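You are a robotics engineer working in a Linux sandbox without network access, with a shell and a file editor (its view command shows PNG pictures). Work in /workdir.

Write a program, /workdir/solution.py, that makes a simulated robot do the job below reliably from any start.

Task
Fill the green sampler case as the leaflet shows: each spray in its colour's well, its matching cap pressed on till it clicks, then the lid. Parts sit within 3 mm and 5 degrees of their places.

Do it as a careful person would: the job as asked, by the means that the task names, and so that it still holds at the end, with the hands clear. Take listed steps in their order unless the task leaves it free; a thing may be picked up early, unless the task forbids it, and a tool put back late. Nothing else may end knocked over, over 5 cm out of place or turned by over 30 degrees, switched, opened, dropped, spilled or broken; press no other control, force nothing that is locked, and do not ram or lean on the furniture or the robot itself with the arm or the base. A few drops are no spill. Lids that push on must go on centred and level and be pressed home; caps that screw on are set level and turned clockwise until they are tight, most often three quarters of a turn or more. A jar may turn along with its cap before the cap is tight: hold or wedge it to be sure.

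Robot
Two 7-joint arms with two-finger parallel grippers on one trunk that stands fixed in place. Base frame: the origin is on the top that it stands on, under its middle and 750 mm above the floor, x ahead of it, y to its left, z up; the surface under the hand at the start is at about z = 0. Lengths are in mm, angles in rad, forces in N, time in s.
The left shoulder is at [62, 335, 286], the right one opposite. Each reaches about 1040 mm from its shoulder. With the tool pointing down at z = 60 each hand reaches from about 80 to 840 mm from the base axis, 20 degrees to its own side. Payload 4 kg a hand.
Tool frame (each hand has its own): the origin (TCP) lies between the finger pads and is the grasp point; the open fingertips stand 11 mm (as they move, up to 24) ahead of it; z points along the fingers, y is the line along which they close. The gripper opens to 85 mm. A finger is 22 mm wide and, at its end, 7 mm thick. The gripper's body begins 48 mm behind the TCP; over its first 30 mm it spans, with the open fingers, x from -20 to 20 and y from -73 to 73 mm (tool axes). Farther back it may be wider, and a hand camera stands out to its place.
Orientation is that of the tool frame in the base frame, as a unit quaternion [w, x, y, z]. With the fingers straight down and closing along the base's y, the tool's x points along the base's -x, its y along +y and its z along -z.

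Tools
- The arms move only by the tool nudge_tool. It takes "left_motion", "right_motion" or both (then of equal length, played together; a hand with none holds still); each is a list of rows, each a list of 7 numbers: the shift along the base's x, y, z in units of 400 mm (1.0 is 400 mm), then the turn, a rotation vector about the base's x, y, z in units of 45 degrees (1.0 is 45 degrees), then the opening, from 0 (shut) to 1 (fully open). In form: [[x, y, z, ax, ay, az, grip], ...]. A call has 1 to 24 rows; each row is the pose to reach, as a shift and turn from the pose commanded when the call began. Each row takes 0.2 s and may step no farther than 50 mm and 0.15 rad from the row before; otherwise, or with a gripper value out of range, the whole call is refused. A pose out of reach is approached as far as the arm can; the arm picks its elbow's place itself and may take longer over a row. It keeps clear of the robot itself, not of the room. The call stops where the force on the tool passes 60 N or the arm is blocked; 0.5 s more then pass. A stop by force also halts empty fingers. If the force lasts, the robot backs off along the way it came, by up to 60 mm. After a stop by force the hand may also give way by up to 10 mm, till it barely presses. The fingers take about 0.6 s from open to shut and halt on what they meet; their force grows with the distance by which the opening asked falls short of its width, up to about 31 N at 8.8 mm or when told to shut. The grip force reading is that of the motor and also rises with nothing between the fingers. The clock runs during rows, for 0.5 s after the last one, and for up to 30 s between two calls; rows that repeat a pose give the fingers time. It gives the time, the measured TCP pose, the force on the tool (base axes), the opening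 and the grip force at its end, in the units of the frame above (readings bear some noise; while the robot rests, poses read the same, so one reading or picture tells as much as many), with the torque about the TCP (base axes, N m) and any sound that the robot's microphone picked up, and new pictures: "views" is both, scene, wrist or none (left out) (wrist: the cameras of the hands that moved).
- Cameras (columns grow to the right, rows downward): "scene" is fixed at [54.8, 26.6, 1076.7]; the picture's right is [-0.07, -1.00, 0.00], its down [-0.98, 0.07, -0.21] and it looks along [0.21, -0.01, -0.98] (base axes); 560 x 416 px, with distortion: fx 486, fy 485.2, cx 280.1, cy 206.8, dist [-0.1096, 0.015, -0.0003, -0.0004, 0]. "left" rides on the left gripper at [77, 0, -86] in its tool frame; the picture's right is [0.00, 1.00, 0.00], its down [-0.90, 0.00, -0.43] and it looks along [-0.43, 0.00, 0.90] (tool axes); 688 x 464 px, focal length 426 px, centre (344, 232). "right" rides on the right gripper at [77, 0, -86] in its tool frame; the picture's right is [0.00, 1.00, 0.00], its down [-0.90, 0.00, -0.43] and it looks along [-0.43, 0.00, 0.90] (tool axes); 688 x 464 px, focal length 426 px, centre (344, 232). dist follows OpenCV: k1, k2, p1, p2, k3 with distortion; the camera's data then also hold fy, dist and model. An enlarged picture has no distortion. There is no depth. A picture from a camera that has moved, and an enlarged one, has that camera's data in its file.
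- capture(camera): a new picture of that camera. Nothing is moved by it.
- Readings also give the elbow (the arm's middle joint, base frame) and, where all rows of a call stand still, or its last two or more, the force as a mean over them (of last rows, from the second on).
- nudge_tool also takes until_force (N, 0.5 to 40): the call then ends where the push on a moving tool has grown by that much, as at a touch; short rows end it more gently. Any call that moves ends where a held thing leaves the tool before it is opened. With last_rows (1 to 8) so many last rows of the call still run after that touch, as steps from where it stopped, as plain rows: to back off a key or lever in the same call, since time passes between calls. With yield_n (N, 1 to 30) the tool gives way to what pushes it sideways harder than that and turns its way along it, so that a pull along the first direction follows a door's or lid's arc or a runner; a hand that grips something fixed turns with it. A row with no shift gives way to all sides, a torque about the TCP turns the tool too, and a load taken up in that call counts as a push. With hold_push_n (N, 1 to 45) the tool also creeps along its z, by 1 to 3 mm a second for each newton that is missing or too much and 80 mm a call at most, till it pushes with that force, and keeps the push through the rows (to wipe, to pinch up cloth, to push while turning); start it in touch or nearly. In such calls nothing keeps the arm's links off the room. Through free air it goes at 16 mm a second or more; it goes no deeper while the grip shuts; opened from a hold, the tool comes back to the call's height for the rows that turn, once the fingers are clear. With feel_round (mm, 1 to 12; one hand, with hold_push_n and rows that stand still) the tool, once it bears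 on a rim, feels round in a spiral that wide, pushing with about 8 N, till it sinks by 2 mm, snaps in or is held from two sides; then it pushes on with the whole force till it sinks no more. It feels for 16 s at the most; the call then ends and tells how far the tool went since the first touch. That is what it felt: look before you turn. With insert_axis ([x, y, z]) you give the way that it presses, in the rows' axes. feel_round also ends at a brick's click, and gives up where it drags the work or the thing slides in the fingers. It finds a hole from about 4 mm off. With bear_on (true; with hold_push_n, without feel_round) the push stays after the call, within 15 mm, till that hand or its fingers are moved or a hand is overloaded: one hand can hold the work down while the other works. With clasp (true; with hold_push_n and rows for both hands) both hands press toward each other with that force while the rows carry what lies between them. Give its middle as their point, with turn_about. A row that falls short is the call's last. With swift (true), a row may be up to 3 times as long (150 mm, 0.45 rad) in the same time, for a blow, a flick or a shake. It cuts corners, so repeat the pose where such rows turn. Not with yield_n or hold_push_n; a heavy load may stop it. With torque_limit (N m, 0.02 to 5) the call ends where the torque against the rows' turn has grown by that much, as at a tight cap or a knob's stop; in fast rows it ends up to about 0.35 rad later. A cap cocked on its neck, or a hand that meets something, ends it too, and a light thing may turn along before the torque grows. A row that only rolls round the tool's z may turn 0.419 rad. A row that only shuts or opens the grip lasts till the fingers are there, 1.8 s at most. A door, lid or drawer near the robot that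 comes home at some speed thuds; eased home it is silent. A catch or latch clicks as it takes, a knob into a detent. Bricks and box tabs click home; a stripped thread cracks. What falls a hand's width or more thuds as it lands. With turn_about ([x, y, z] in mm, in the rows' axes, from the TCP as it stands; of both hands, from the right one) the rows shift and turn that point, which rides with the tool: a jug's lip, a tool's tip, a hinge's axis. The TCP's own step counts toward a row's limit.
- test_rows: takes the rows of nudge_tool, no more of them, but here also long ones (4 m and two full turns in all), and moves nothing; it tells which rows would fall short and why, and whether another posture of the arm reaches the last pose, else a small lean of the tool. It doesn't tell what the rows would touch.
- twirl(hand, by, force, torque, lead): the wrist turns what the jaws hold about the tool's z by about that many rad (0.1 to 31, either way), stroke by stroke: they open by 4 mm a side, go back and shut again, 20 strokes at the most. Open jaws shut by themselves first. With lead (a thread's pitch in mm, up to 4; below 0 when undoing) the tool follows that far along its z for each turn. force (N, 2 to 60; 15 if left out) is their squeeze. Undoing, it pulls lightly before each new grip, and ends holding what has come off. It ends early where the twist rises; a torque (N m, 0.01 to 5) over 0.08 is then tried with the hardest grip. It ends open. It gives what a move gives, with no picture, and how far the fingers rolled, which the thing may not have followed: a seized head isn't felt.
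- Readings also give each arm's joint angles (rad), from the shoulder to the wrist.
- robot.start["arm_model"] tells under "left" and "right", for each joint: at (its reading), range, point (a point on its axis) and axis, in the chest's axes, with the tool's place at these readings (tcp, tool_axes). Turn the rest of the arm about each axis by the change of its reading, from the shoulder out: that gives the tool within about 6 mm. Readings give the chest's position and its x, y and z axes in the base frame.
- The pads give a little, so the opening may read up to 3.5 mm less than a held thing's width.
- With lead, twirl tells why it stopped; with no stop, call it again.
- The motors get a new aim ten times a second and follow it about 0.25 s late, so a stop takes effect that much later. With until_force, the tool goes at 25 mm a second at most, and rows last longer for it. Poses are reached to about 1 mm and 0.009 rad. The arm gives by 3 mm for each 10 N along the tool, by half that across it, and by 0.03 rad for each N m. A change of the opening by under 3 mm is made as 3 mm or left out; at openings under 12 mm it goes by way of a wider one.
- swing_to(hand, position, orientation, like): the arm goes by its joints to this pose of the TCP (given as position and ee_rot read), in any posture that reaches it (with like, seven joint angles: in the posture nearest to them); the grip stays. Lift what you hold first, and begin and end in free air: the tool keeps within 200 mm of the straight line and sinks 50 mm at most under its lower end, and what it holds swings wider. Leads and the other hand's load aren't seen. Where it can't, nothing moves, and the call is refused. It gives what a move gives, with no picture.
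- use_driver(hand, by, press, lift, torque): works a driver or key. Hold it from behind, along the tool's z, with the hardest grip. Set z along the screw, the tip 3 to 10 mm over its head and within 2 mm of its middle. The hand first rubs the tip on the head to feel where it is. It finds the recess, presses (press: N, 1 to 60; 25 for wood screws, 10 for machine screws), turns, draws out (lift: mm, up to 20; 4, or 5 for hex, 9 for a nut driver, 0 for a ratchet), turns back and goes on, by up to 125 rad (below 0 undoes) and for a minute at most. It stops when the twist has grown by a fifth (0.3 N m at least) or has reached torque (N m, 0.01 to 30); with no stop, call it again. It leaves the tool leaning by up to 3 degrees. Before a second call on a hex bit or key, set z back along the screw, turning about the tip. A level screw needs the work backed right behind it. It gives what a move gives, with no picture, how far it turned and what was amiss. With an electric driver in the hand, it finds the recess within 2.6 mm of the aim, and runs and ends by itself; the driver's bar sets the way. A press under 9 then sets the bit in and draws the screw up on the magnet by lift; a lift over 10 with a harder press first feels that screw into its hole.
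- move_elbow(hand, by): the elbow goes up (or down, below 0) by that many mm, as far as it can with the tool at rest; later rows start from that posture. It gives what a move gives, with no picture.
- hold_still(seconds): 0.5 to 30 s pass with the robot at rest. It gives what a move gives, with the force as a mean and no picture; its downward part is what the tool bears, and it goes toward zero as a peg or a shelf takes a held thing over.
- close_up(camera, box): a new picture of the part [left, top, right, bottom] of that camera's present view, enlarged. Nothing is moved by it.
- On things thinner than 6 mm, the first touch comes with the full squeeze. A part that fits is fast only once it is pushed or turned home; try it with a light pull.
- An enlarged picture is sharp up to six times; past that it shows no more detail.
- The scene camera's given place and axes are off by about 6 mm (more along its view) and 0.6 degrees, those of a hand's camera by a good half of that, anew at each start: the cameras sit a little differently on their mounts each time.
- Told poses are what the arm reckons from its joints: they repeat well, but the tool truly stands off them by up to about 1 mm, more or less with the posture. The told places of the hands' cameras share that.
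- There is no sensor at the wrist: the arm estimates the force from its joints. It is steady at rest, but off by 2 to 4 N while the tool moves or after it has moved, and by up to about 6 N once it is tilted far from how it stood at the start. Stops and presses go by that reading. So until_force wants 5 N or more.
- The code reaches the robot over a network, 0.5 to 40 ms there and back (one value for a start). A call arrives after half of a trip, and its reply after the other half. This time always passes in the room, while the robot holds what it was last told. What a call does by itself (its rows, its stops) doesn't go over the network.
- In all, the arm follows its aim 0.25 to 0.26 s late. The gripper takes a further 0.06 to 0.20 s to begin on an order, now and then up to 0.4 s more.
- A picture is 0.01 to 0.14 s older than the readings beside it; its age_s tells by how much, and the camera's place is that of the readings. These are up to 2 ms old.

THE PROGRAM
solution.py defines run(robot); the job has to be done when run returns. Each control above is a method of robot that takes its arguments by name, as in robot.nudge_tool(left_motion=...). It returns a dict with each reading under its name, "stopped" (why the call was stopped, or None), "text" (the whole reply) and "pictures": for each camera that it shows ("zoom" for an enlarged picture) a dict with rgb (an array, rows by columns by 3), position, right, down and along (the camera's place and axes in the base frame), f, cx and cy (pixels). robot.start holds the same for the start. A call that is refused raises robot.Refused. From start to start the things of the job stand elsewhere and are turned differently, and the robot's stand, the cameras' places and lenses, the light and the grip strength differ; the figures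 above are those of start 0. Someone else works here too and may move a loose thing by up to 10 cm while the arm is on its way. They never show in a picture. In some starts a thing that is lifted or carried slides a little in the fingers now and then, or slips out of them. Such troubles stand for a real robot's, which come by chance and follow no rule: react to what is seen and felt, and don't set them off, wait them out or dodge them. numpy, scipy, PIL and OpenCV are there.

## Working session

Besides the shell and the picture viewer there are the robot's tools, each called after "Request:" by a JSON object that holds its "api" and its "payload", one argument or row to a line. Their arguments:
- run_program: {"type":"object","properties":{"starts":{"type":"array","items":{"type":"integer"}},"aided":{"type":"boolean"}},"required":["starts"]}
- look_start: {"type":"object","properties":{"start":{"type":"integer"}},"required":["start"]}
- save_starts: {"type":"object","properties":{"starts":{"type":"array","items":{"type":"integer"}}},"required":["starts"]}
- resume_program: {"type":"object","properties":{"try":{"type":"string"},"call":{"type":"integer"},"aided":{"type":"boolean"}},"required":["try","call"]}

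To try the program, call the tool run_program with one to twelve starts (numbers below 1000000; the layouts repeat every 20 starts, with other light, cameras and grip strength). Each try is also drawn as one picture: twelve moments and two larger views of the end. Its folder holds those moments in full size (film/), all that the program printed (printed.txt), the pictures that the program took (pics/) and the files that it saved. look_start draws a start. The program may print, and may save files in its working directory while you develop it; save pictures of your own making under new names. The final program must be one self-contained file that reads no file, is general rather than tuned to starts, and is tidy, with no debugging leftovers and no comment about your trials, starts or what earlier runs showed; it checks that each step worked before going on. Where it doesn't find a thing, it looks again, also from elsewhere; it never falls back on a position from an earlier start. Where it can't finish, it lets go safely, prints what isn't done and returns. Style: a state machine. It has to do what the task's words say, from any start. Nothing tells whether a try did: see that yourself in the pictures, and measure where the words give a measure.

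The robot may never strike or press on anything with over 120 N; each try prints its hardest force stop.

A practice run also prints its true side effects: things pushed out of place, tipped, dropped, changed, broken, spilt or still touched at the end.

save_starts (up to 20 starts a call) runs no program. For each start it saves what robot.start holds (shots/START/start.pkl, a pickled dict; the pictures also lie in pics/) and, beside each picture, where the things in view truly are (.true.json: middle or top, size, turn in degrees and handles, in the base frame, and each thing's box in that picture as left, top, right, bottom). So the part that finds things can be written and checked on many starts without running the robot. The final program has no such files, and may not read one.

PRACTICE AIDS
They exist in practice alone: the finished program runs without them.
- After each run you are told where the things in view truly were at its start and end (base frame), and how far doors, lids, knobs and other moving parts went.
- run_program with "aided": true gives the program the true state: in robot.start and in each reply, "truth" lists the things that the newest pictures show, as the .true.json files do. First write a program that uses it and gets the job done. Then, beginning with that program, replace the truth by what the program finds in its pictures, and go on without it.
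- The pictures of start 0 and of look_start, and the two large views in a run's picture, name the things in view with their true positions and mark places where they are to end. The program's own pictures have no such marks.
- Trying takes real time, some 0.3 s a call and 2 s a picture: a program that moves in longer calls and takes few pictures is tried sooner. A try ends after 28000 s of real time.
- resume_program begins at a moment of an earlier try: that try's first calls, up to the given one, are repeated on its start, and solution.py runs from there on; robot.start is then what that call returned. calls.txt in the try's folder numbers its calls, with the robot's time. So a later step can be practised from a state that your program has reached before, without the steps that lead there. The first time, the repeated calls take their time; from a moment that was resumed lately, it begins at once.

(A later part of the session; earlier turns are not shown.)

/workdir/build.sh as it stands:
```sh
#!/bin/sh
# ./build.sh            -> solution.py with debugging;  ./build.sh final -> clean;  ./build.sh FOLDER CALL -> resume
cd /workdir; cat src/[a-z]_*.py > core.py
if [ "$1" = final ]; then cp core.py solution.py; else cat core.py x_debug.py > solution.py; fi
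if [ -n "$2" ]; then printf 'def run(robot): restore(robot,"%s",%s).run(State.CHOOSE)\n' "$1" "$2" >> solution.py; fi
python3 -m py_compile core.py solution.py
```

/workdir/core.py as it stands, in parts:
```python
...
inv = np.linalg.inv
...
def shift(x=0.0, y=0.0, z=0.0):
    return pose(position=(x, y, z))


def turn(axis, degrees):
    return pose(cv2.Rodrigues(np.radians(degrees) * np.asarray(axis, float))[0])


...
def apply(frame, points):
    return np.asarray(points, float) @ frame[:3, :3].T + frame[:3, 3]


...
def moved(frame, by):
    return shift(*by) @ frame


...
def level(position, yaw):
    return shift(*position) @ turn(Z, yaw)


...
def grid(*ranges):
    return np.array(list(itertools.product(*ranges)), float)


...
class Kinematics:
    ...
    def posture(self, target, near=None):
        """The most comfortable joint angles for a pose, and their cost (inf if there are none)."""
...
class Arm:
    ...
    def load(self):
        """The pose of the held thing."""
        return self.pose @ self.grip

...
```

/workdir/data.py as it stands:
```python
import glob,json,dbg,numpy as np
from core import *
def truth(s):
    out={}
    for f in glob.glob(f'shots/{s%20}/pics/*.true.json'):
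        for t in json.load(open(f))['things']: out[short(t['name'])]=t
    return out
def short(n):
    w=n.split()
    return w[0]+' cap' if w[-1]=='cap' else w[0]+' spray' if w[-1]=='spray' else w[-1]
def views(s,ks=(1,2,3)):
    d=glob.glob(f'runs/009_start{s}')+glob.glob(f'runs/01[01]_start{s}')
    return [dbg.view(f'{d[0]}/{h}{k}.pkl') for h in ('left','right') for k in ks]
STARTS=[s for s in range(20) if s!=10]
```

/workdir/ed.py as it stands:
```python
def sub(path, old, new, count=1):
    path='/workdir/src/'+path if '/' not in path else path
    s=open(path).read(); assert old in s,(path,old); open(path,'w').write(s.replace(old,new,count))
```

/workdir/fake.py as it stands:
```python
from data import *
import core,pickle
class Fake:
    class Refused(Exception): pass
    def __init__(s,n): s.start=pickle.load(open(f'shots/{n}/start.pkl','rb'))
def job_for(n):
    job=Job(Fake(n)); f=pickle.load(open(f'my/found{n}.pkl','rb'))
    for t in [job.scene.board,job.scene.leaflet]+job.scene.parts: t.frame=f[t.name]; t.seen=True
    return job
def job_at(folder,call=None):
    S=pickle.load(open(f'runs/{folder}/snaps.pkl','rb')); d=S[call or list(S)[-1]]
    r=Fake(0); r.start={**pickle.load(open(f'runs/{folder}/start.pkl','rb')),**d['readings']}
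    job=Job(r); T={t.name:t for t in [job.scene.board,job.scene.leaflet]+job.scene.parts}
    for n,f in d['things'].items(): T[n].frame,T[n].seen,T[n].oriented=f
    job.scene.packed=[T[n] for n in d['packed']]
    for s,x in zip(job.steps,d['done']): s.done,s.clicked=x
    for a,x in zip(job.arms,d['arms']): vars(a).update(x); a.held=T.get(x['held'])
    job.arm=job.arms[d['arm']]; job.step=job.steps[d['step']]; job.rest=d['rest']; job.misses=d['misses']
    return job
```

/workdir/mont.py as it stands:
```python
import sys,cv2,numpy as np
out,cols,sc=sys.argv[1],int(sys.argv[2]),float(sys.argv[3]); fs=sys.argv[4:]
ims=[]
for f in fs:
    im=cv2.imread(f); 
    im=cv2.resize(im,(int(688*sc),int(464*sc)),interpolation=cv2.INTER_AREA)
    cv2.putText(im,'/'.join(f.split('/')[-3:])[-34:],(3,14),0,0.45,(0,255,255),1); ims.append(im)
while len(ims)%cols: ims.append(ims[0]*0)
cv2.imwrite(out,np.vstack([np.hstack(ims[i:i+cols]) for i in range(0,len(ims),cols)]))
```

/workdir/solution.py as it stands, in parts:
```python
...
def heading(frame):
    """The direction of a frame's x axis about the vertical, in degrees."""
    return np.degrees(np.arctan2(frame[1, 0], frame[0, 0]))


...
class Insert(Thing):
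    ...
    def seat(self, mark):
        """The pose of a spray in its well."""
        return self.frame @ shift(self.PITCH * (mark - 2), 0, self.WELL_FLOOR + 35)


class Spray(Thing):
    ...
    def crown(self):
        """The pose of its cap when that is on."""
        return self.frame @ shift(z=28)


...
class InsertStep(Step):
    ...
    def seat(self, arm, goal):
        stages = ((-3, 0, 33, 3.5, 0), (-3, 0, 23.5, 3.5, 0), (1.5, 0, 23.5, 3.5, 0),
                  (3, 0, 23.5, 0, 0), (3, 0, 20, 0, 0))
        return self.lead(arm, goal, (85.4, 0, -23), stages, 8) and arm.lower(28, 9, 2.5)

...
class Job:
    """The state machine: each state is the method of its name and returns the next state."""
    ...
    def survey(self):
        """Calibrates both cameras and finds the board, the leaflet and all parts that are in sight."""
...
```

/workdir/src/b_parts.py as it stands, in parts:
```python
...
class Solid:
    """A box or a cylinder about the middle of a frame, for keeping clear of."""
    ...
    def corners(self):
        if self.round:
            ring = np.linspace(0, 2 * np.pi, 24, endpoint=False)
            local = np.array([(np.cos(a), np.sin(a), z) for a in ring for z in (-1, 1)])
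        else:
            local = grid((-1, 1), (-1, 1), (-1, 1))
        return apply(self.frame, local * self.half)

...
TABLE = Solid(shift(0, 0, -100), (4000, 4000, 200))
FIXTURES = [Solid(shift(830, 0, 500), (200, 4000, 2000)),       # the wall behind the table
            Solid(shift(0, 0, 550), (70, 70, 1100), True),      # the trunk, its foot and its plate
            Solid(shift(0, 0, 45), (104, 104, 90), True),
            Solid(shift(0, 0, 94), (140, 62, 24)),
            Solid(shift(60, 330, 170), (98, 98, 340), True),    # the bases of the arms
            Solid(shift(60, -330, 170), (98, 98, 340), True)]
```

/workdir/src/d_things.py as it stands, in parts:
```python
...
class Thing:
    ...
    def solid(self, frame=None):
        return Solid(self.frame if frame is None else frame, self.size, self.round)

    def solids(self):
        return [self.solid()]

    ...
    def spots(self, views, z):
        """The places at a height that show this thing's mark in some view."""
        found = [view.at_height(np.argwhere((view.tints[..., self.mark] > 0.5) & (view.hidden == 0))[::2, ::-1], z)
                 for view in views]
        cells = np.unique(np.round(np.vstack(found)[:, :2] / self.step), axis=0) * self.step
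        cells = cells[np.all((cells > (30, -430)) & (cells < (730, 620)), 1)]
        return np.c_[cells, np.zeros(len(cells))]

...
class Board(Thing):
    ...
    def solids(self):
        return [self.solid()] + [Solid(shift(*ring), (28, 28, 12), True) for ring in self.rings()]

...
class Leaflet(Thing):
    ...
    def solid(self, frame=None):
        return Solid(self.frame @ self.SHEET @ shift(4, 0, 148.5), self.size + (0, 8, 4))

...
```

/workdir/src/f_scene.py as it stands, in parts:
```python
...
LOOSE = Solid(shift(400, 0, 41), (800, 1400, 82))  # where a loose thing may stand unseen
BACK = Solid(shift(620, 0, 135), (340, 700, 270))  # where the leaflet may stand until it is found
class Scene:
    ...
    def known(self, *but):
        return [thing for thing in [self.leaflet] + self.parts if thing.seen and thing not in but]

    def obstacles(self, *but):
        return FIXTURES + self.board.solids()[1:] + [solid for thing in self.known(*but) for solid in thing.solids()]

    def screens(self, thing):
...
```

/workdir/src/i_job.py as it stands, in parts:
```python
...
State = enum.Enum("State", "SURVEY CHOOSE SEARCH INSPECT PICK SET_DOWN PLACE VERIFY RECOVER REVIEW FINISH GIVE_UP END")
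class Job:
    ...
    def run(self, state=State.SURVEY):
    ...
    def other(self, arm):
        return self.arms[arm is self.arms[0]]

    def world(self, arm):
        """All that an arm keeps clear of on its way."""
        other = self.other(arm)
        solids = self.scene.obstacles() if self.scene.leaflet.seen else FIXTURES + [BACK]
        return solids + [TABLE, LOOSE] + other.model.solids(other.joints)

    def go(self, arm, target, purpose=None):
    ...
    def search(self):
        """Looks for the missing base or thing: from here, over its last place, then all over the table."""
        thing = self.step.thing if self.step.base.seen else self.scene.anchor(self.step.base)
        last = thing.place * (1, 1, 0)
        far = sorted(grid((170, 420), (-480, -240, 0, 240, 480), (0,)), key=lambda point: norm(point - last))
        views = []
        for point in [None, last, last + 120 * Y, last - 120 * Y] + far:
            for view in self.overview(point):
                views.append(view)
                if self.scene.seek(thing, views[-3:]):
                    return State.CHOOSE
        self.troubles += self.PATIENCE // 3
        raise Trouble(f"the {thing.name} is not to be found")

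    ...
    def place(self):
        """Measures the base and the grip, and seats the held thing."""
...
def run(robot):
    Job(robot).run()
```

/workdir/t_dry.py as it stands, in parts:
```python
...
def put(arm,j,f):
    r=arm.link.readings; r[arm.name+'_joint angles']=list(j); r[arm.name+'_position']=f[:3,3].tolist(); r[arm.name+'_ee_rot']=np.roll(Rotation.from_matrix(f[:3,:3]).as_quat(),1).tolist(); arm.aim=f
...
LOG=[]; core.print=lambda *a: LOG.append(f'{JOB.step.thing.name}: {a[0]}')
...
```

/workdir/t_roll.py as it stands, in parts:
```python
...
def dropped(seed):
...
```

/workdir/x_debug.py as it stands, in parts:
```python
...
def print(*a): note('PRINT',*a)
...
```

View /tmp/m.png

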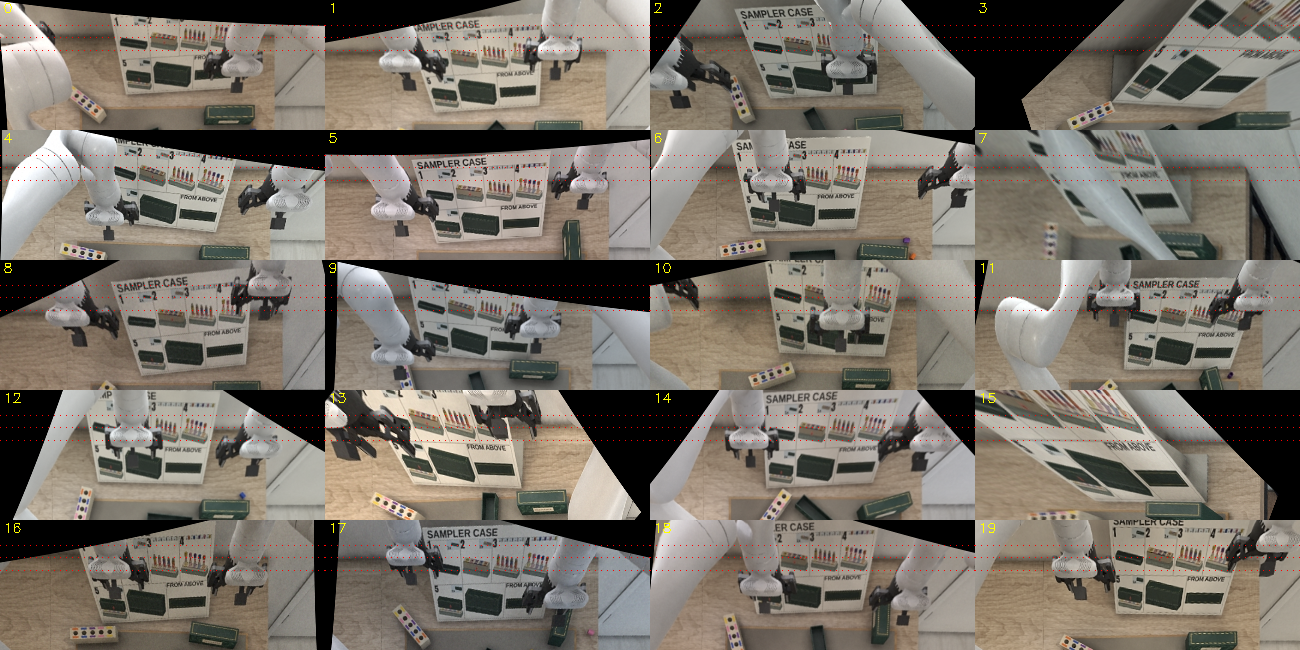

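```bash
cd /workdir && cat x_debug.py; cat t_dry.py; cat x_drop.py
```

```text
import pickle,time as _time
np.set_printoptions(precision=1,suppress=True,linewidth=170)
K=np.array((1,1,1,57.3,57.3,57.3)); KEPT=[]; JOB=[]; T0=_time.time()
def note(*a):
    t=JOB[0].link.readings['time'] if JOB else 0
    open('log.txt','a').write(f'{t:.0f} '+' '.join(f'{x:.2f}' if isinstance(x,float) else str(x) for x in a)+'\n')
def print(*a): note('PRINT',*a)
def keep(tag,view,shape,frame):
    im=view.rgb[...,::-1].clip(0,255).astype(np.uint8).copy()
    raw=cv2.imencode('.jpg',im,[1,96])[1]
    e=shape(apply(inv(frame),view.eye))
    im[view.hidden>0]=(im[view.hidden>0]*0.7+np.array([40,0,40])).astype(np.uint8)
    P=apply(frame,e[:,:3])
    for (u,v),ok in zip(view.project(P),view.reaches(P)):
        if abs(u)<1e4 and abs(v)<1e4: cv2.circle(im,(int(round(u*16)),int(round(v*16))),10,(0,0,255) if ok else (255,128,0),-1,cv2.LINE_AA,4)
    n=f'k{len(KEPT):03d}_{tag}'; KEPT.append(n)
    cv2.imwrite(n+'.jpg',im)
    d={k:x for k,x in vars(view).items() if k not in('tints','rgb','blockers','hidden')}
    pickle.dump(dict(d,png=cv2.imencode('.png',view.hidden)[1],jpg=raw,frame=frame,blocks=[(s.frame,2*s.half,s.round) for s in view.blockers]),open(n+'.pkl','wb'))
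    return n[:4]
TRUTH={}; NCALL=[0]
def true_of(thing):
    w=thing.name.split()
    for n,p in TRUTH.items():
        if all(x in n for x in w) and (('cap' in n)==('cap' in w)): return p
def terr(thing,frame):
    p=true_of(thing); return '' if p is None else f'err {frame[:3,3]-p}'
def wrap(cls,name):
    old=getattr(cls,name)
    def deco(f): setattr(cls,name,lambda *a,**k: f(old,*a,**k))
    return deco
@wrap(Link,'call')
def _(old,self,control,**k):
    try: r=old(self,control,**k)
    except Trouble as e: note('REFUSED',str(e)[:70],np.round(self.readings[k.get('hand','left')+'_joint angles'],2).tolist(),np.round(k.get('like',0),2).tolist()); raise
    NCALL[0]+=1
    if r.get('truth'):
        TRUTH.clear()
        for t in r['truth']:
            if 'centre' in t: TRUTH[t['name']]=np.array(t['centre'],float)
    if r.get('heard'): note('heard',r['heard'])
    if r.get('stopped') and 'as much as was asked' not in r['stopped']: note('STOP',r['stopped'][:110])
    return r
MERIT=[]
@wrap(Thing,'refine')
def _(old,self,*a,**k):
    r=old(self,*a,**k); MERIT.append(r); return r
@wrap(Scene,'see')
def _(old,self,thing,views,*a,**k):
    MERIT.clear(); f0=thing.frame; ok=old(self,thing,views,*a,**k); f,sh,m=max(MERIT,key=lambda r:r[2])
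    note('  see' if ok else '  UNSEEN',thing.name,sh,m,difference(f0,f)*K,terr(thing,f),*[keep('see',v,thing.edges,f) for v in views]); return ok
@wrap(Scene,'seek')
def _(old,self,thing,views):
    MERIT.clear(); ok=old(self,thing,views); m=max([r[2] for r in MERIT]+[0.])
    if len(views)<6: note('  seek',thing.name,ok,m,thing.place,terr(thing,thing.frame),keep('seek',views[-1],thing.edges,thing.frame))
    elif not ok: note('  NOT FOUND',thing.name,m)
    return ok
@wrap(Thing,'in_hand')
def _(old,self,grip,view,gap):
    g=old(self,grip,view,gap); sh=lambda e:self.held_edges(e,gap); G=grip if g is None else g
    _,s,n=fit(sh,G,[view],(.01,)*6,(0.4,))
    note('  grip' if g is not None else '  NOGRIP',s,n,difference(grip,G)*K,gap,terr(self,JOB[0].arm.pose@G),keep('grip',view,sh,G)); return g
@wrap(Cap,'orient')
def _(old,self,view,m):
    old(self,view,m); facing=self.frame if self.frame[:3,2]@(view.eye-self.place)<0 else self.frame@turn(X,180)
    note('  bore',self.bore_contrast(view,facing),self.frame[:3,2])
@wrap(Planner,'plan')
def _(old,self,step,w):
    t=_time.time(); p=old(self,step,w)
    note('  plan',p.arm.name,f'lean {angle(-p.hold[:3,2],Z):.0f}',p.cost,'' if p.rest is None else f'rest {p.rest[:3,3]} {p.rest[:3,2]}',f'cpu {_time.time()-t:.0f}'); return p
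def _seat(old,self,arm,goal):
    ok=old(self,arm,goal); off=inv(goal)@arm.load
    note('  seat',ok,untwist(off)*K,arm.reading('force')); return ok
for c in (InsertStep,SprayStep,CapStep,LidStep): wrap(c,'seat')(_seat)
@wrap(Arm,'feel')
def _(old,self,target,force,*a):
    hit=old(self,target,force,*a)
    if hit and self.held: note('  felt',force,'h',self.load[2,3]-JOB[0].step.goals()[0][2,3])
    return hit
@wrap(Arm,'travel')
def _(old,self,target,solids):
    try: return old(self,target,solids)
    except Trouble as e:
        if 'no free way' in str(e): pickle.dump(dict(name=self.name,aim=self.aim,readings={k:v for k,v in self.link.readings.items() if k!='pictures'},target=target,solids=[(s.frame,2*s.half,s.round) for s in solids],held=self.held and self.held.name,grip=self.grip),open(f'travel{int(self.link.readings["time"])}.pkl','wb'))
        raise
def snapshot(job):
    things=[job.scene.board,job.scene.leaflet]+job.scene.parts
    return dict(things={t.name:(t.frame,t.seen,t.oriented) for t in things},packed=[t.name for t in job.scene.packed],done=[(s.done,s.clicked) for s in job.steps],
      arms=[dict(gains=a.gains,mount=a.mount,told_mount=a.told_mount,opening=a.opening,grip=a.grip,held=a.held and a.held.name) for a in job.arms],arm=job.arms.index(job.arm),step=job.steps.index(job.step),rest=job.rest,misses=job.misses,
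      readings={k:v for k,v in job.link.readings.items() if k not in('pictures','truth')})
SNAPS={}

def _state(name):
    def f(old,self):
        if not JOB: JOB.append(self); pickle.dump(self.link.robot.start,open('start.pkl','wb'))
        if name!='choose': note(name.upper(),self.step.thing.name,f'#{NCALL[0]}')
        else: SNAPS[NCALL[0]]=snapshot(self); pickle.dump(SNAPS,open('snaps.pkl','wb'))
        if name in('finish','give_up'): note('real time',_time.time()-T0)
        return old(self)
    return f
for s in State:
    if s is not State.END: wrap(Job,s.name.lower())(_state(s.name.lower()))
def restore(robot,folder,call):
    d=pickle.load(open(f'/workdir/runs/{folder}/snaps.pkl','rb'))[call]; now=dict(robot.start)
    robot.start={**pickle.load(open(f'/workdir/runs/{folder}/start.pkl','rb')),**d['readings'],**{k:v for k,v in now.items() if k!='pictures'}}
    job=Job(robot); T={t.name:t for t in [job.scene.board,job.scene.leaflet]+job.scene.parts}; NCALL[0]=call
    for n,f in d['things'].items(): T[n].frame,T[n].seen,T[n].oriented=f
    job.scene.packed=[T[n] for n in d['packed']]
    for s,x in zip(job.steps,d['done']): s.done,s.clicked=x
    for a,x in zip(job.arms,d['arms']): vars(a).update(x); a.held=T.get(x['held'])
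    job.arm=job.arms[d['arm']]; job.step=job.steps[d['step']]; job.rest=d['rest']; job.misses=d['misses']
    return job
from fake import *
import sys,time,traceback,builtins
np.set_printoptions(precision=0,suppress=True,linewidth=170)
def put(arm,j,f):
    r=arm.link.readings; r[arm.name+'_joint angles']=list(j); r[arm.name+'_position']=f[:3,3].tolist(); r[arm.name+'_ee_rot']=np.roll(Rotation.from_matrix(f[:3,:3]).as_quat(),1).tolist(); arm.aim=f
def follow(self,frames,settle=0,free=True,**k):
    frames=list(frames); m=copy.copy(self.model); m.spare=lambda j: np.minimum(j-m.limits[:,0],m.limits[:,1]-j)-0.08
    js=m.trace(self.joints,through([self.aim]+frames,stride=20,degrees=4))
    if js is None:
        st=[f.name for f in traceback.extract_stack()[2:-1]]
        j,c=self.model.posture(frames[-1],self.joints); js=[j]
        if not np.isfinite(c): raise Trouble('reach '+'>'.join(st))
        if 'travel' not in st: LOG.append('~'+st[1])
    put(self,js[-1],frames[-1]); self.link.readings[self.name+'_finger_gap']=max(self.opening,self.width if self.held else 0); return dict(stopped=None)
def swing(self,joints,h=2): put(self,joints,self.model.forward(joints)[2]); return True
Arm.follow=follow; Arm.swing=swing; Arm.steer=lambda s,t,point=None: s.line(t)
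class V:
    def __init__(s,arm): s.eye=(arm.pose@arm.mount)[:3,3]
    def among(s,x): return s
    without=among
    def reaches(s,p): return np.ones(1,bool)
Arm.look=lambda s,*a: V(s)
def see(s,t,v,g=None,slack=None): t.seen=True; return True
Scene.see=see; Scene.seek=see; Thing.find=lambda s,v,b:(s.frame,1)
def orient(s,v): s.oriented=min(angle(s.frame[:3,2],s.place-v.eye),angle(-s.frame[:3,2],s.place-v.eye))<75
Cap.orient=orient; Job.measure_grip=lambda s:True; Step.is_held=lambda s,a:True
def seat(s,arm,goal): arm.line(goal@inv(arm.grip)); s.clicked=True; return True
for c in (InsertStep,SprayStep,CapStep,LidStep): c.seat=seat
LOG=[]; core.print=lambda *a: LOG.append(f'{JOB.step.thing.name}: {a[0]}')
def gap(a,b): return min(clearance(a.solid(np.eye(4)).balls(),a.frame,b.solids())[0],60)
def layout(seed):
    r=np.random.default_rng(seed); n=int(r.choice([s for s in range(20) if s!=10])); job=job_for(n); sc=job.scene
    placed=[sc.leaflet]+sc.sprays
    def drop(t,xs,ys,yaw,att,room,onboard=False):
        for _ in range(3000):
            f=level((r.uniform(*xs),r.uniform(*ys),0),yaw())@att
            fl=sc.board.floor(Solid(f,t.size,t.round).corners()); mid=sc.board.floor(f[:3,3])
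            if onboard and fl.mean()<7: continue
            if mid==0 and fl.max()>0 and t.round: continue
            t.frame=moved(f,(fl.max() if not t.round else mid)*Z)
            if all(gap(t,o)>room for o in placed) and clearance(t.solid(np.eye(4)).balls(),t.frame,FIXTURES+sc.board.solids()[1:])[0]>min(room,20): placed.append(t); return
        raise RuntimeError
    bx,by=sc.board.place[:2]; U=lambda: r.uniform(-180,180)
    drop(sc.case,(bx-80,bx+60),(by-50,by+60),U,shift(z=16),25,True)
    drop(sc.insert,(bx+30,bx+160),(190,370),U,shift(z=23),20)
    drop(sc.lid,(bx+40,bx+140),(-275,-125),lambda: U() if r.random()<.4 else 90+r.normal(0,4),shift(z=35),20)
    for c in sc.caps:
        left=r.random()<.15
        drop(c,(bx-170,bx+160),(60,330) if left else (-385,-50),U,shift(z=8.5)@turn(Y,90) if r.random()<.9 else shift(z=11)@turn(X,180*r.integers(2)),ROOM); c.oriented=False
    for a in job.arms:
        f=station(a,330,210,310,55,-8); put(a,a.model.posture(f)[0],f)
    return n,job
ROOM=8
if __name__=='__main__':
  for seed in range(int(sys.argv[1]),int(sys.argv[2]),int(sys.argv[3])):
    try: n,JOB=layout(seed)
    except RuntimeError: continue
    LOG.clear(); t0=time.time(); JOB.PATIENCE=6
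    try: JOB.run(State.CHOOSE)
    except Exception: traceback.print_exc()
    ok=all(s.done for s in JOB.steps)
    print(seed,n,'ok' if ok else 'FAIL',f'{time.time()-t0:.0f}s',[l.replace('Trouble: ','') for l in LOG if 'filled' not in l][:4], '' if ok else (JOB.step.thing.place,JOB.step.thing.frame[:3,2]*10),flush=True)

WHAT='insert'; DROPS=[0]
@wrap(Job,'descend')
def _(old,self,target,short):
    arm=self.arm
    if arm.held and arm.held.name==WHAT and self.rest is None and DROPS[0]<3:
        DROPS[0]+=1; r=np.random.default_rng(int(self.link.readings['time']*100))
        off=arm.aim@shift(r.uniform(-40,40),r.uniform(-1,1)*(12,25,45)[DROPS[0]-1],0)@turn(Z,r.uniform(-1,1)*(5,25,40)[DROPS[0]-1])
        arm.line(off); arm.set_opening(arm.width+8,3); note('DROP from',arm.load[:3,3]); 
        t=self.link.call('nudge_tool',**{arm.name+'_motion':[[0,0,0,0,0,0,arm.opening/85]]*5},views='scene').get('truth',[])
        note('TRUE',[(x['centre'],x['yaw'],x['tilt']) for x in t if WHAT in x['name']])
        raise Trouble('test drop')
    return old(self,target,short)
@wrap(Job,'choose')
def _(old,self):
    s=old(self)
    return State.END if WHAT=='insert' and self.steps[0].done else s
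```

```bash
cd /workdir && python3 - <<'E'
import cv2,json,numpy as np,glob
tiles=[]
for s in range(20):
  row=[]
  for cam,(y0,y1) in (('left',(700,100)),('right',(-50,-550))):
    f=glob.glob(f'shots/{s}/pics/*{cam}.png')[0]; d=json.load(open(f.replace('.png','.json')))
    im=cv2.imread(f)
    xs=np.arange(800,690,-1.); ys=np.arange(y0,y1,-3.4)
    P=np.stack(np.broadcast_arrays(xs[:,None],ys[None,:],0.),-1)-d['position']
    R=np.array([d['right'],d['down'],d['along']]); Q=(P@R.T)
    u=(d['f']*Q[...,0]/Q[...,2]+d['cx']).astype(np.float32); v=(d['f']*Q[...,1]/Q[...,2]+d['cy']).astype(np.float32)
    t=cv2.remap(im,u,v,cv2.INTER_LINEAR)
    t=(np.clip(t*1.0/max(np.percentile(t,95),1)*230,0,255)).astype(np.uint8)
    for x in (730,750,770):
        r=int(800-x); t[r,::8]=(0,0,255)
    row.append(t)
  t=np.hstack(row).copy(); cv2.putText(t,str(s),(3,12),0,0.45,(0,255,255),1)
  tiles.append(t)
cv2.imwrite('/tmp/m.png',np.vstack([np.hstack(tiles[i:i+4]) for i in range(0,20,4)]))
E
```

```text
(no output)
```

View /tmp/m.png

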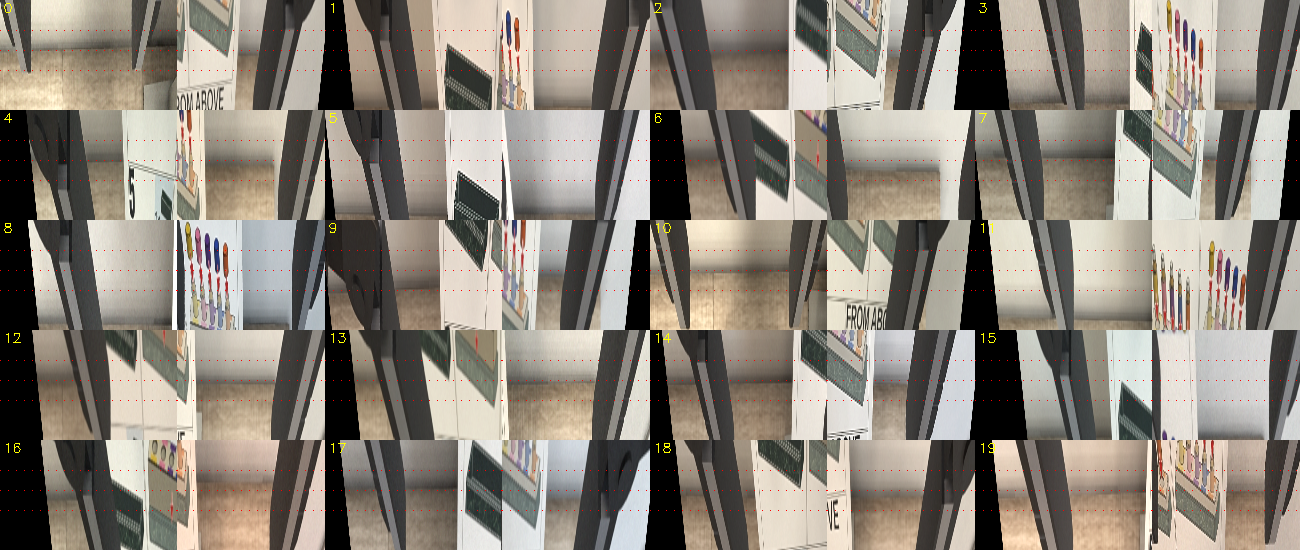

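```bash
cd /workdir && cat fake.py | head -40; python3 - <<'E'
import json,glob
for s in range(20):
    seen={}
    for f in glob.glob(f'/workdir/shots/{s}/pics/*.true.json'):
        d=json.load(open(f)); d=d if isinstance(d,list) else d.get('things',d)
        for t in d: seen[t['name']]=t
    if s==0: print([ (n,{k:v for k,v in t.items() if k!='box'}) for n,t in seen.items() if 'cap' not in n and 'spray' not in n])
    print(s,[(n[:14],t.get('centre',t.get('top')),t.get('yaw')) for n,t in seen.items() if 'leaf' in n or 'board' in n or 'tray' in n or 'stand' in n])
E
```

```text
from data import *
import core,pickle
class Fake:
    class Refused(Exception): pass
    def __init__(s,n): s.start=pickle.load(open(f'shots/{n}/start.pkl','rb'))
def job_for(n):
    job=Job(Fake(n)); f=pickle.load(open(f'my/found{n}.pkl','rb'))
    for t in [job.scene.board,job.scene.leaflet]+job.scene.parts: t.frame=f[t.name]; t.seen=True
    return job
def job_at(folder,call=None):
    S=pickle.load(open(f'runs/{folder}/snaps.pkl','rb')); d=S[call or list(S)[-1]]
    r=Fake(0); r.start={**pickle.load(open(f'runs/{folder}/start.pkl','rb')),**d['readings']}
    job=Job(r); T={t.name:t for t in [job.scene.board,job.scene.leaflet]+job.scene.parts}
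    for n,f in d['things'].items(): T[n].frame,T[n].seen,T[n].oriented=f
    job.scene.packed=[T[n] for n in d['packed']]
    for s,x in zip(job.steps,d['done']): s.done,s.clicked=x
    for a,x in zip(job.arms,d['arms']): vars(a).update(x); a.held=T.get(x['held'])
    job.arm=job.arms[d['arm']]; job.step=job.steps[d['step']]; job.rest=d['rest']; job.misses=d['misses']
    return job
[('sampler case', {'name': 'sampler case', 'centre': [284.0, 73.0, 25.0], 'size': [178.0, 50.0, 32.0], 'yaw': -162.0, 'tilt': 0, 'foot_top_z': [9.0, 41.0]}), ('foam insert', {'name': 'foam insert', 'centre': [469.0, 359.0, 32.0], 'size': [171.0, 43.0, 46.0], 'yaw': -129.0, 'tilt': 7, 'foot_top_z': [0.0, 63.0]}), ('sampler lid', {'name': 'sampler lid', 'centre': [417.0, -188.0, 44.0], 'size': [178.0, 50.0, 70.0], 'yaw': -90.0, 'tilt': 0, 'foot_top_z': [9.0, 79.0]}), ('sampler leaflet', {'name': 'sampler leaflet', 'centre': [622.0, 0.0, 133.0], 'size': [420.0, 193.0, 265.0], 'yaw': -87.0, 'tilt': 0, 'foot_top_z': [0.0, 265.0]}), ('sampler kit board', {'name': 'sampler kit board', 'centre': [333.0, 46.0, 11.0], 'size': [680.0, 265.0, 21.0], 'yaw': -90.0, 'tilt': 0, 'foot_top_z': [0.0, 21.0]})]
0 [('sampler leafle', [622.0, 0.0, 133.0], -87.0), ('sampler kit bo', [333.0, 46.0, 11.0], -90.0)]
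1 [('sampler leafle', [561.0, 56.0, 133.0], -86.0), ('sampler kit bo', [280.0, 9.0, 11.0], -90.0)]
2 [('sampler leafle', [606.0, 20.0, 133.0], -87.0), ('sampler kit bo', [333.0, 43.0, 11.0], -90.0)]
3 [('sampler leafle', [572.0, -37.0, 133.0], -94.0), ('sampler kit bo', [281.0, 0.0, 11.0], -90.0)]
4 [('sampler leafle', [608.0, 41.0, 133.0], -95.0), ('sampler kit bo', [311.0, 57.0, 11.0], -91.0)]
5 [('sampler leafle', [555.0, 58.0, 133.0], -86.0), ('sampler kit bo', [281.0, 0.0, 11.0], -90.0)]
6 [('sampler leafle', [593.0, 89.0, 133.0], -88.0), ('sampler kit bo', [332.0, 5.0, 11.0], -89.0)]
7 [('sampler leafle', [608.0, 46.0, 133.0], -88.0), ('sampler kit bo', [320.0, 60.0, 11.0], -94.0)]
8 [('sampler leafle', [559.0, -61.0, 133.0], -84.0), ('sampler kit bo', [278.0, -1.0, 11.0], -90.0)]
9 [('sampler leafle', [599.0, 81.0, 133.0], -95.0), ('sampler kit bo', [331.0, 50.0, 11.0], -90.0)]
10 [('sampler leafle', [622.0, -43.0, 133.0], -92.0), ('sampler kit bo', [329.0, 71.0, 11.0], -91.0)]
11 [('sampler leafle', [551.0, -89.0, 133.0], -90.0), ('sampler kit bo', [281.0, 0.0, 11.0], -90.0)]
12 [('sampler leafle', [626.0, 88.0, 133.0], -92.0), ('sampler kit bo', [326.0, 44.0, 11.0], -91.0)]
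13 [('sampler leafle', [600.0, 107.0, 133.0], -93.0), ('sampler kit bo', [325.0, 45.0, 11.0], -88.0)]
14 [('sampler leafle', [607.0, 32.0, 133.0], -87.0), ('sampler kit bo', [331.0, 44.0, 11.0], -90.0)]
15 [('sampler leafle', [548.0, -16.0, 133.0], -90.0), ('sampler kit bo', [285.0, 31.0, 11.0], -91.0)]
16 [('sampler leafle', [585.0, 76.0, 133.0], -86.0), ('sampler kit bo', [314.0, 45.0, 11.0], -91.0)]
17 [('sampler leafle', [594.0, 53.0, 133.0], -88.0), ('sampler kit bo', [331.0, 50.0, 11.0], -90.0)]
18 [('sampler leafle', [621.0, 64.0, 133.0], -87.0), ('sampler kit bo', [331.0, 50.0, 11.0], -90.0)]
19 [('sampler leafle', [623.0, -67.0, 133.0], -91.0), ('sampler kit bo', [310.0, 13.0, 11.0], -89.0)]
```

```bash
cd /workdir && cp -r src my/src_051 && python3 - <<'E'
from ed import sub
sub('b_parts.py','''FIXTURES = [Solid(shift(830, 0, 500), (200, 4000, 2000)),       # the wall behind the table
            Solid(shift(0, 0, 550), (70, 70, 1100), True),      # the trunk, its foot and its plate
''','''FIXTURES = [Solid(shift(0, 0, 550), (70, 70, 1100), True),      # the trunk, its foot and its plate
''')
sub('f_scene.py','''    def obstacles(self, *but):
        return FIXTURES + self.board.solids()[1:] + [solid for thing in self.known(*but) for solid in thing.solids()]
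''','''    def wall(self):
        """The wall at the back of the table: at least some way behind the board, and behind every part."""
        backs = [part.solid().corners()[:, 0].max() for part in self.parts if part.seen]
        return Solid(shift(max([self.board.place[0] + 400] + backs) + 100, 0, 500), (200, 4000, 2000))

    def obstacles(self, *but):
        things = [solid for thing in self.known(*but) for solid in thing.solids()]
        return FIXTURES + [self.wall()] + self.board.solids()[1:] + things
''')
sub('i_job.py','''        solids = self.scene.obstacles() if self.scene.leaflet.seen else FIXTURES + [BACK]
        return solids + [TABLE, LOOSE] + other.model.solids(other.joints)
''','''        unknown = [LOOSE] if self.scene.leaflet.seen else [LOOSE, BACK]
        return self.scene.obstacles() + [TABLE] + unknown + other.model.solids(other.joints)
''')
sub('i_job.py','grid((170, 420), (-480, -240, 0, 240, 480), (0,))','grid((170, 420, 620), (-480, -240, 0, 240, 480), (0,))')
sub('d_things.py','(cells < (730, 620))','(cells < (780, 620))')
E
./build.sh; cat > t_wall.py <<'E'
from t_roll import *
import t_dry
def walled(seed):
    n,job,cap=dropped(seed); sc=job.scene; r=np.random.default_rng(seed+999)
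    wall=698 if sc.board.place[0]<295 else 748
    while True:
        yaw=90+r.normal(0,25) if r.random()<.6 else 90+r.normal(0,3)
        f=level((0,r.uniform(-390,560),8.5),yaw+180*r.integers(2))@turn(Y,90)
        f=moved(f,(wall-cap.solid(f).corners()[:,0].max()-r.exponential(25)*r.integers(2))*X)
        if abs(apply(inv(sc.leaflet.frame),f[:3,3])[1])>225: break
    cap.frame=f; return n,job,cap,wall
for seed in range(*map(int,sys.argv[1:4])):
    n,job,cap,wall=walled(seed); t_dry.JOB=job; LOG.clear(); t0=time.time(); job.PATIENCE=5; cap.oriented=False
    info=f'{cap.place} axis {cap.frame[:2,2]*10} wall {wall} side {abs(apply(inv(job.scene.leaflet.frame),cap.place)[1])-210:.0f}'
    for s in job.steps[:job.steps.index(job.step)]: s.done=True; s.clicked=True; job.scene.packed.append(s.thing)
    job.steps=job.steps[:job.steps.index(job.step)+1]
    for a in job.arms: put(a,a.model.posture(a.parking)[0],a.parking)
    job.run(State.CHOOSE)
    print(seed,job.step.done,info,f'{time.time()-t0:.0f}s',[l for l in LOG if 'filled' not in l][:2],flush=True)
E
grep -n "orient" t_dry.py; sed -i 's/^def orient(s,v): /def orient(s,v,m=0): /' t_dry.py
(timeout 500 python3 t_wall.py 0 30 2 > /tmp/w0.txt 2>&1 &) ; timeout 500 python3 t_wall.py 1 30 2 > /tmp/w1.txt 2>&1; sleep 20; cat /tmp/w0.txt /tmp/w1.txt | cut -c1-220
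```

```text
25:def orient(s,v): s.oriented=min(angle(s.frame[:3,2],s.place-v.eye),angle(-s.frame[:3,2],s.place-v.eye))<75
26:Cap.orient=orient; Job.measure_grip=lambda s:True; Step.is_held=lambda s,a:True
49:        drop(c,(bx-170,bx+160),(60,330) if left else (-385,-50),U,shift(z=8.5)@turn(Y,90) if r.random()<.9 else shift(z=11)@turn(X,180*r.integers(2)),ROOM); c.oriented=False
0 False [735. 288.   8.] axis [ 0. 10.] wall 748 side 22 5s ['blue cap: Trouble: no hand can take the blue cap.', 'blue cap: Trouble: no hand can take the blue cap.']
2 True [ 728. -212.    8.] axis [ -0. -10.] wall 748 side 87 3s []
4 False [726. 282.   8.] axis [ 1. 10.] wall 748 side 34 6s ['orange cap: Trouble: no hand can take the orange cap.', 'orange cap: Trouble: no hand can take the orange cap.']
6 True [689. 244.   8.] axis [ -0. -10.] wall 698 side 79 3s []
8 False [ 739. -202.    8.] axis [ 1. 10.] wall 748 side 30 4s ['pink cap: Trouble: no hand can take the pink cap.', 'pink cap: Trouble: no hand can take the pink cap.']
10 True [ 685. -343.    8.] axis [ 5. -9.] wall 698 side 117 3s []
12 True [ 738. -188.    8.] axis [  2. -10.] wall 748 side 62 3s []
14 True [625. 552.   8.] axis [5. 9.] wall 748 side 319 4s []
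16 True [686. 219.   8.] axis [4. 9.] wall 698 side 97 4s []
18 True [738. 534.   8.] axis [ 1. 10.] wall 748 side 268 4s []
20 True [ 730. -295.    8.] axis [-0. 10.] wall 748 side 140 4s []
22 True [685. 552.   8.] axis [6. 8.] wall 698 side 358 4s []
24 True [689. 474.   8.] axis [-2. 10.] wall 748 side 216 4s []
26 True [ 739. -236.    8.] axis [ -0. -10.] wall 748 side 82 4s []
28 True [ 739. -285.    8.] axis [-1. 10.] wall 748 side 176 4s []
1 True [664. 326.   8.] axis [-1. 10.] wall 698 side 163 7s []
3 False [734. 320.   8.] axis [-7. -8.] wall 748 side 23 7s ['yellow cap: Trouble: no hand can take the yellow cap.', 'yellow cap: Trouble: no hand can take the yellow cap.']
5 True [ 739. -258.    8.] axis [ -0. -10.] wall 748 side 150 4s []
7 True [ 739. -311.    8.] axis [ -0. -10.] wall 748 side 172 4s []
9 True [632. 375.   8.] axis [-1. 10.] wall 698 side 215 4s []
11 True [718. 482.   8.] axis [-2. 10.] wall 748 side 245 4s []
13 False [ 719. -163.    8.] axis [ 1. 10.] wall 748 side 23 7s ['orange cap: Trouble: no hand can take the orange cap.', 'orange cap: Trouble: no hand can take the orange cap.']
15 True [730. 463.   8.] axis [3. 9.] wall 748 side 182 4s []
17 True [664. 310.   8.] axis [ -1. -10.] wall 698 side 116 4s []
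19 True [701. 438.   8.] axis [ 5. -9.] wall 748 side 143 5s []
21 True [ 685. -318.    8.] axis [ -1. -10.] wall 698 side 174 3s []
23 True [727. 428.   8.] axis [6. 8.] wall 748 side 211 4s []
25 True [715. 382.   8.] axis [ 1. 10.] wall 748 side 101 5s []
27 True [ 691. -226.    8.] axis [-4. -9.] wall 748 side 21 3s []
29 True [ 738. -250.    8.] axis [-1. 10.] wall 748 side 111 5s []
```

Request:
{"api": "save_starts", "payload": {
  "starts": [126]
}}

```text
shots/126: start.pkl, pics/000_scene.true.json, pics/000_right.true.json, pics/000_left.true.json
```

```bash
cd /workdir && ./build.sh && cat >> solution.py <<'E'
def run(robot):
    now=dict(robot.start); robot.start={**pickle.load(open('/workdir/shots/126/start.pkl','rb')),**{k:v for k,v in now.items() if k!='pictures'}}
    job=Job(robot); job.survey(); sc=job.scene
    sc.case.frame=level(sc.insert.place-10*Z,heading(sc.insert.frame)); sc.case.seen=True
    for i,s in enumerate(sc.sprays): s.frame=sc.insert.seat(i); s.seen=True
    for i in range(4): sc.caps[i].frame=sc.sprays[i].crown(); sc.caps[i].seen=True
    for s in job.steps[:10]: s.done=s.clicked=True; sc.packed.append(s.thing)
    job.step=job.steps[10]; sc.caps[4].seen=False; sc.caps[4].frame=shift(290,-40,100)
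    job.run(State.CHOOSE)
E
python3 -m py_compile solution.py
```

```text
(no output)
```

Request:
{"api": "resume_program", "payload": {
  "try": "051_start126",
  "call": 405
}}

```text
start 126: the program ran to its end; ended at 981 s after 118 calls; force stops 0; side effects: none; picture: runs/053_start126/film.png
truly, at the start (base frame, mm): sampler case middle [378.0, 52.0, 25.0], turned 93.0 degrees; foam insert middle [406.0, 319.0, 32.0], turned 99.0 degrees; sampler lid middle [384.0, -212.0, 44.0], turned -94.0 degrees; yellow sample spray middle [271.0, 160.0, 44.0], turned -89.0 degrees; pink sample spray middle [269.0, 304.0, 44.0], turned -89.0 degrees; purple sample spray middle [272.0, 112.0, 44.0], turned -89.0 degrees; blue sample spray middle [270.0, 256.0, 44.0], turned -89.0 degrees; orange sample spray middle [270.0, 208.0, 44.0], turned -89.0 degrees; yellow spray cap middle [182.0, -126.0, 8.0], turned -163.0 degrees; pink spray cap middle [326.0, -379.0, 8.0], turned -13.0 degrees; purple spray cap middle [452.0, -319.0, 18.0], turned 90.0 degrees; blue spray cap middle [264.0, -263.0, 18.0], turned -40.0 degrees; orange spray cap middle [391.0, -347.0, 8.0], turned -123.0 degrees; sampler leaflet middle [593.0, 89.0, 133.0], turned -88.0 degrees; sampler kit board middle [332.0, 5.0, 11.0], turned -89.0 degrees
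truly, at the end (base frame, mm): sampler case middle [377.0, 59.0, 25.0], turned 93.0 degrees; foam insert middle [377.0, 60.0, 35.0], turned 93.0 degrees; sampler lid middle [376.0, 60.0, 76.0], turned 93.0 degrees; yellow sample spray middle [380.0, -3.0, 67.0], turned 100.0 degrees; pink sample spray middle [378.0, 29.0, 67.0], turned -43.0 degrees; purple sample spray middle [376.0, 61.0, 67.0], turned -69.0 degrees; blue sample spray middle [375.0, 92.0, 67.0], turned -13.0 degrees; orange sample spray middle [373.0, 125.0, 67.0], turned 39.0 degrees; yellow spray cap middle [380.0, -3.0, 95.0], turned -10.0 degrees; pink spray cap middle [378.0, 29.0, 95.0], turned 112.0 degrees; purple spray cap middle [416.0, 60.0, 18.0], turned 93.0 degrees; blue spray cap middle [375.0, 92.0, 96.0], turned 2.0 degrees; orange spray cap middle [373.0, 125.0, 95.0], turned 29.0 degrees
```

```bash
cd /workdir && ls runs | tail -3; cut -c1-170 runs/053_start126/log.txt | head -90
```

```text
051_start125
051_start126
053_start126
741 SURVEY insert #0
771   NOT FOUND case 0.24
771   NOT FOUND yellow spray 0.23
771   NOT FOUND pink spray 0.01
771   NOT FOUND purple spray 0.85
771   NOT FOUND blue spray 0.00
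771   NOT FOUND orange spray 0.61
771   NOT FOUND yellow cap 0.26
771   NOT FOUND pink cap 0.11
771   NOT FOUND blue cap 0.09
771 SEARCH orange cap #20
771   seek orange cap False 0.00 [290. -40. 100.]  k000
796   seek orange cap True 1.30 [256.6 -51.7  20. ]  k001
796 INSPECT orange cap #24
800   see orange cap 0.92 1.32 [ 0.1 -0.   0.2 -0.   0.1 -0.1]  k002
800   bore 0.84113604 [-0. -0. -1.]
800 PICK orange cap #26
800   plan right lean 130 1.36 rest [360.  240.   17.5] [0.5 0.9 0. ] cpu 1
820   see orange cap 1.00 1.51 [-1.1  0.3 -0.3  0.1 -0.1 -0.2]  k003
825   see orange cap 0.79 1.32 [ 0.4 -0.5 -0.1  0.1  0.2  0.2]  k004
830   grip 1.00 61 [-0.2  0.  -0.3 -0.1  0.1  0.2] 16.80  k005
830 SET_DOWN orange cap #41
841 heard thud
841 STOP stopped in row 6 (right hand): the held thing left the tool; the commanded pose is now the measured one
841 PRINT Trouble: the right arm stopped short (stopped in row 6 (right hand): the held thing left the tool; the commanded pose is now the measured one).
841 RECOVER orange cap #44
843 SEARCH orange cap #46
843   seek orange cap True 1.35 [375.3 262.5  20. ]  k006
843 INSPECT orange cap #47
864   see orange cap 0.89 1.35 [ 0.  0.  0. -0.  0. -0.]  k007
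864   bore 0.0026507548 [0. 0. 1.]
864 PICK orange cap #55
864   plan left lean 25 1.30  cpu 1
872   see orange cap 1.00 1.51 [-0.3 -0.1 -0.4  0.1  0.  -0.1]  k008
876   see orange cap 0.76 1.28 [ 0.   0.1 -0.5  0.1 -0.1 -0.1]  k009
882   grip 0.98 64 [-0.5  0.  -0.9  0.  -0.  -0. ] 16.80  k010
882 PLACE orange cap #66
890   see orange spray 0.85 1.52 [-0.5 -0.   1.4 -0.1  0.1 -0. ]  k011 k012
894   grip 0.95 62 [ 0.2  0.  -0.2 -0.1 -0.1  0.1] 16.80  k013
904 heard snap
904   felt 20 h -2.26
905   seat True [-0.2 -1.  -1.9 -0.4  0.2  0.1] [ 0.9 -1.9  8.3]
909 VERIFY orange cap #82
909   see orange cap 0.98 1.49 [-0.   1.4  2.5 -0.1  0.5  9.9]  k014
909 PICK lid #83
909   plan right lean 0 0.68  cpu 0
925   see lid 0.98 1.35 [-0.7 -0.2  0.4 -0.2  0.3  0. ]  k015
929   see lid 1.00 1.66 [ 0.5 -0.   0.2 -0.  -0.3 -0. ]  k016
935   grip 1.00 258 [ 0.  -0.   0.3 -0.  -0.3  0. ] 49.20  k017
935 PLACE lid #97
948   see insert 0.96 1.37 [-0.2  0.8  2.7  0.5  0.3 -0.2]  k018 k019
954   grip 1.00 257 [-0.   0.  -0.1 -0.1 -0.  -0. ] 49.20  k020
965   felt 8 h 2.17
965   seat True [-2.9 -4.1  2.2 -0.  -0.  -0.2] [-1.1  0.1  2.5]
965   grip 1.00 286 [-0.   0.   3.5 -0.  -0.   0. ] 49.20  k021
971 VERIFY lid #113
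971   see lid 1.00 1.35 [ 0.7  0.2  0.1 -0.  -0.3  0. ]  k022
971 FINISH lid #114
971 real time 1259.26
981 PRINT The sampler case is filled and closed.
```

View /workdir/runs/053_start126/film.png

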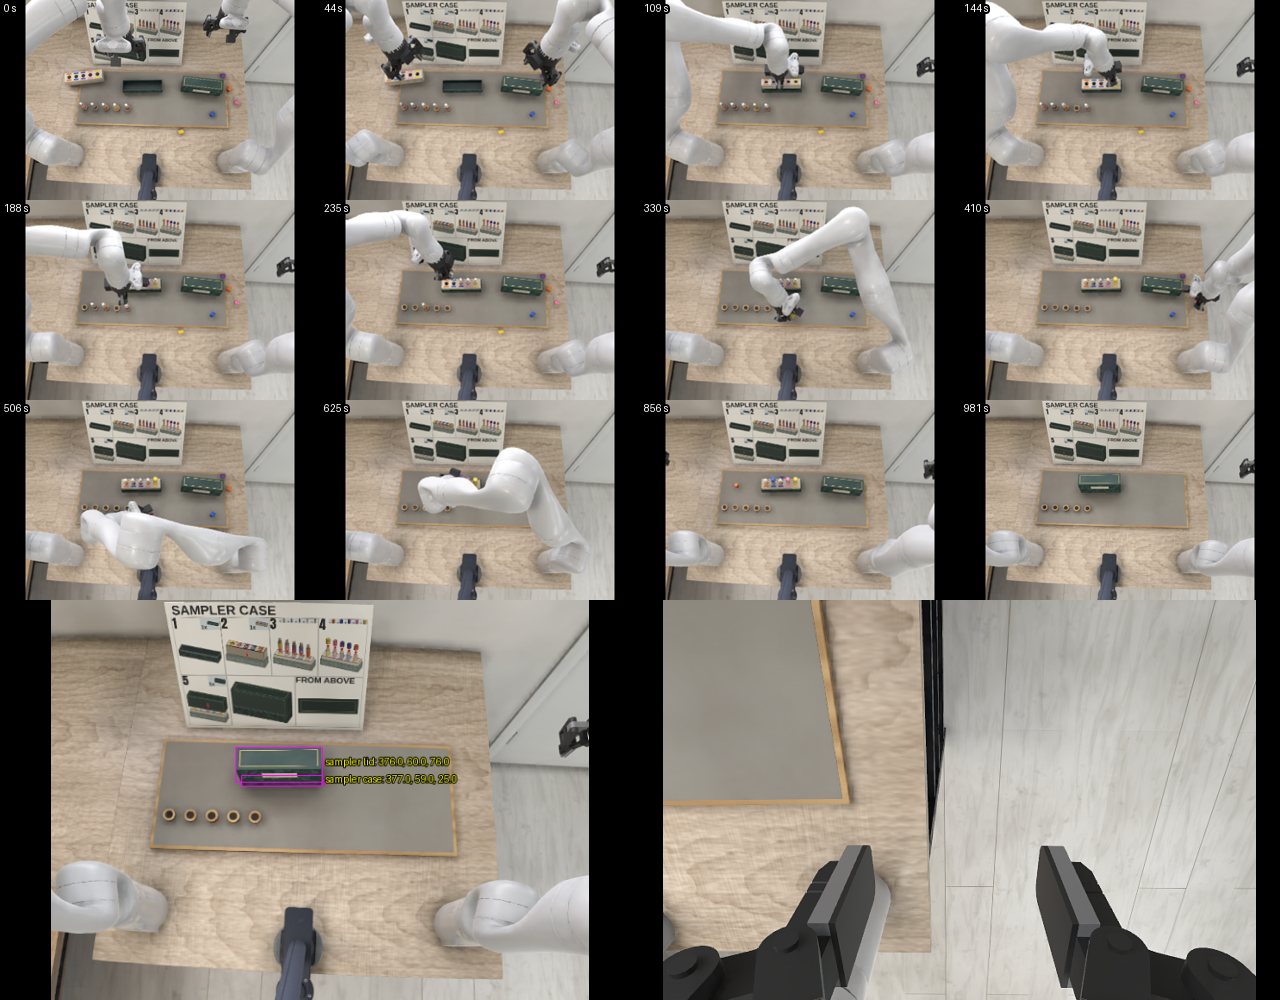

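```bash
cd /workdir && ls runs/053_start126/pics | grep png | head -12 | tr '\n' ' '; python3 mont.py /tmp/m.png 3 0.6 $(ls runs/053_start126/pics/*.png | tail -n +1 | head -400 | grep -v zoom | tail -12 | head -9)
```

```text
450_right.png 451_left.png 457_right.png 461_left.png 463_right.png 465_left.png 467_right.png 470_left.png 471_left.png 474_left.png 476_zoom.png 485_zoom.png 
```

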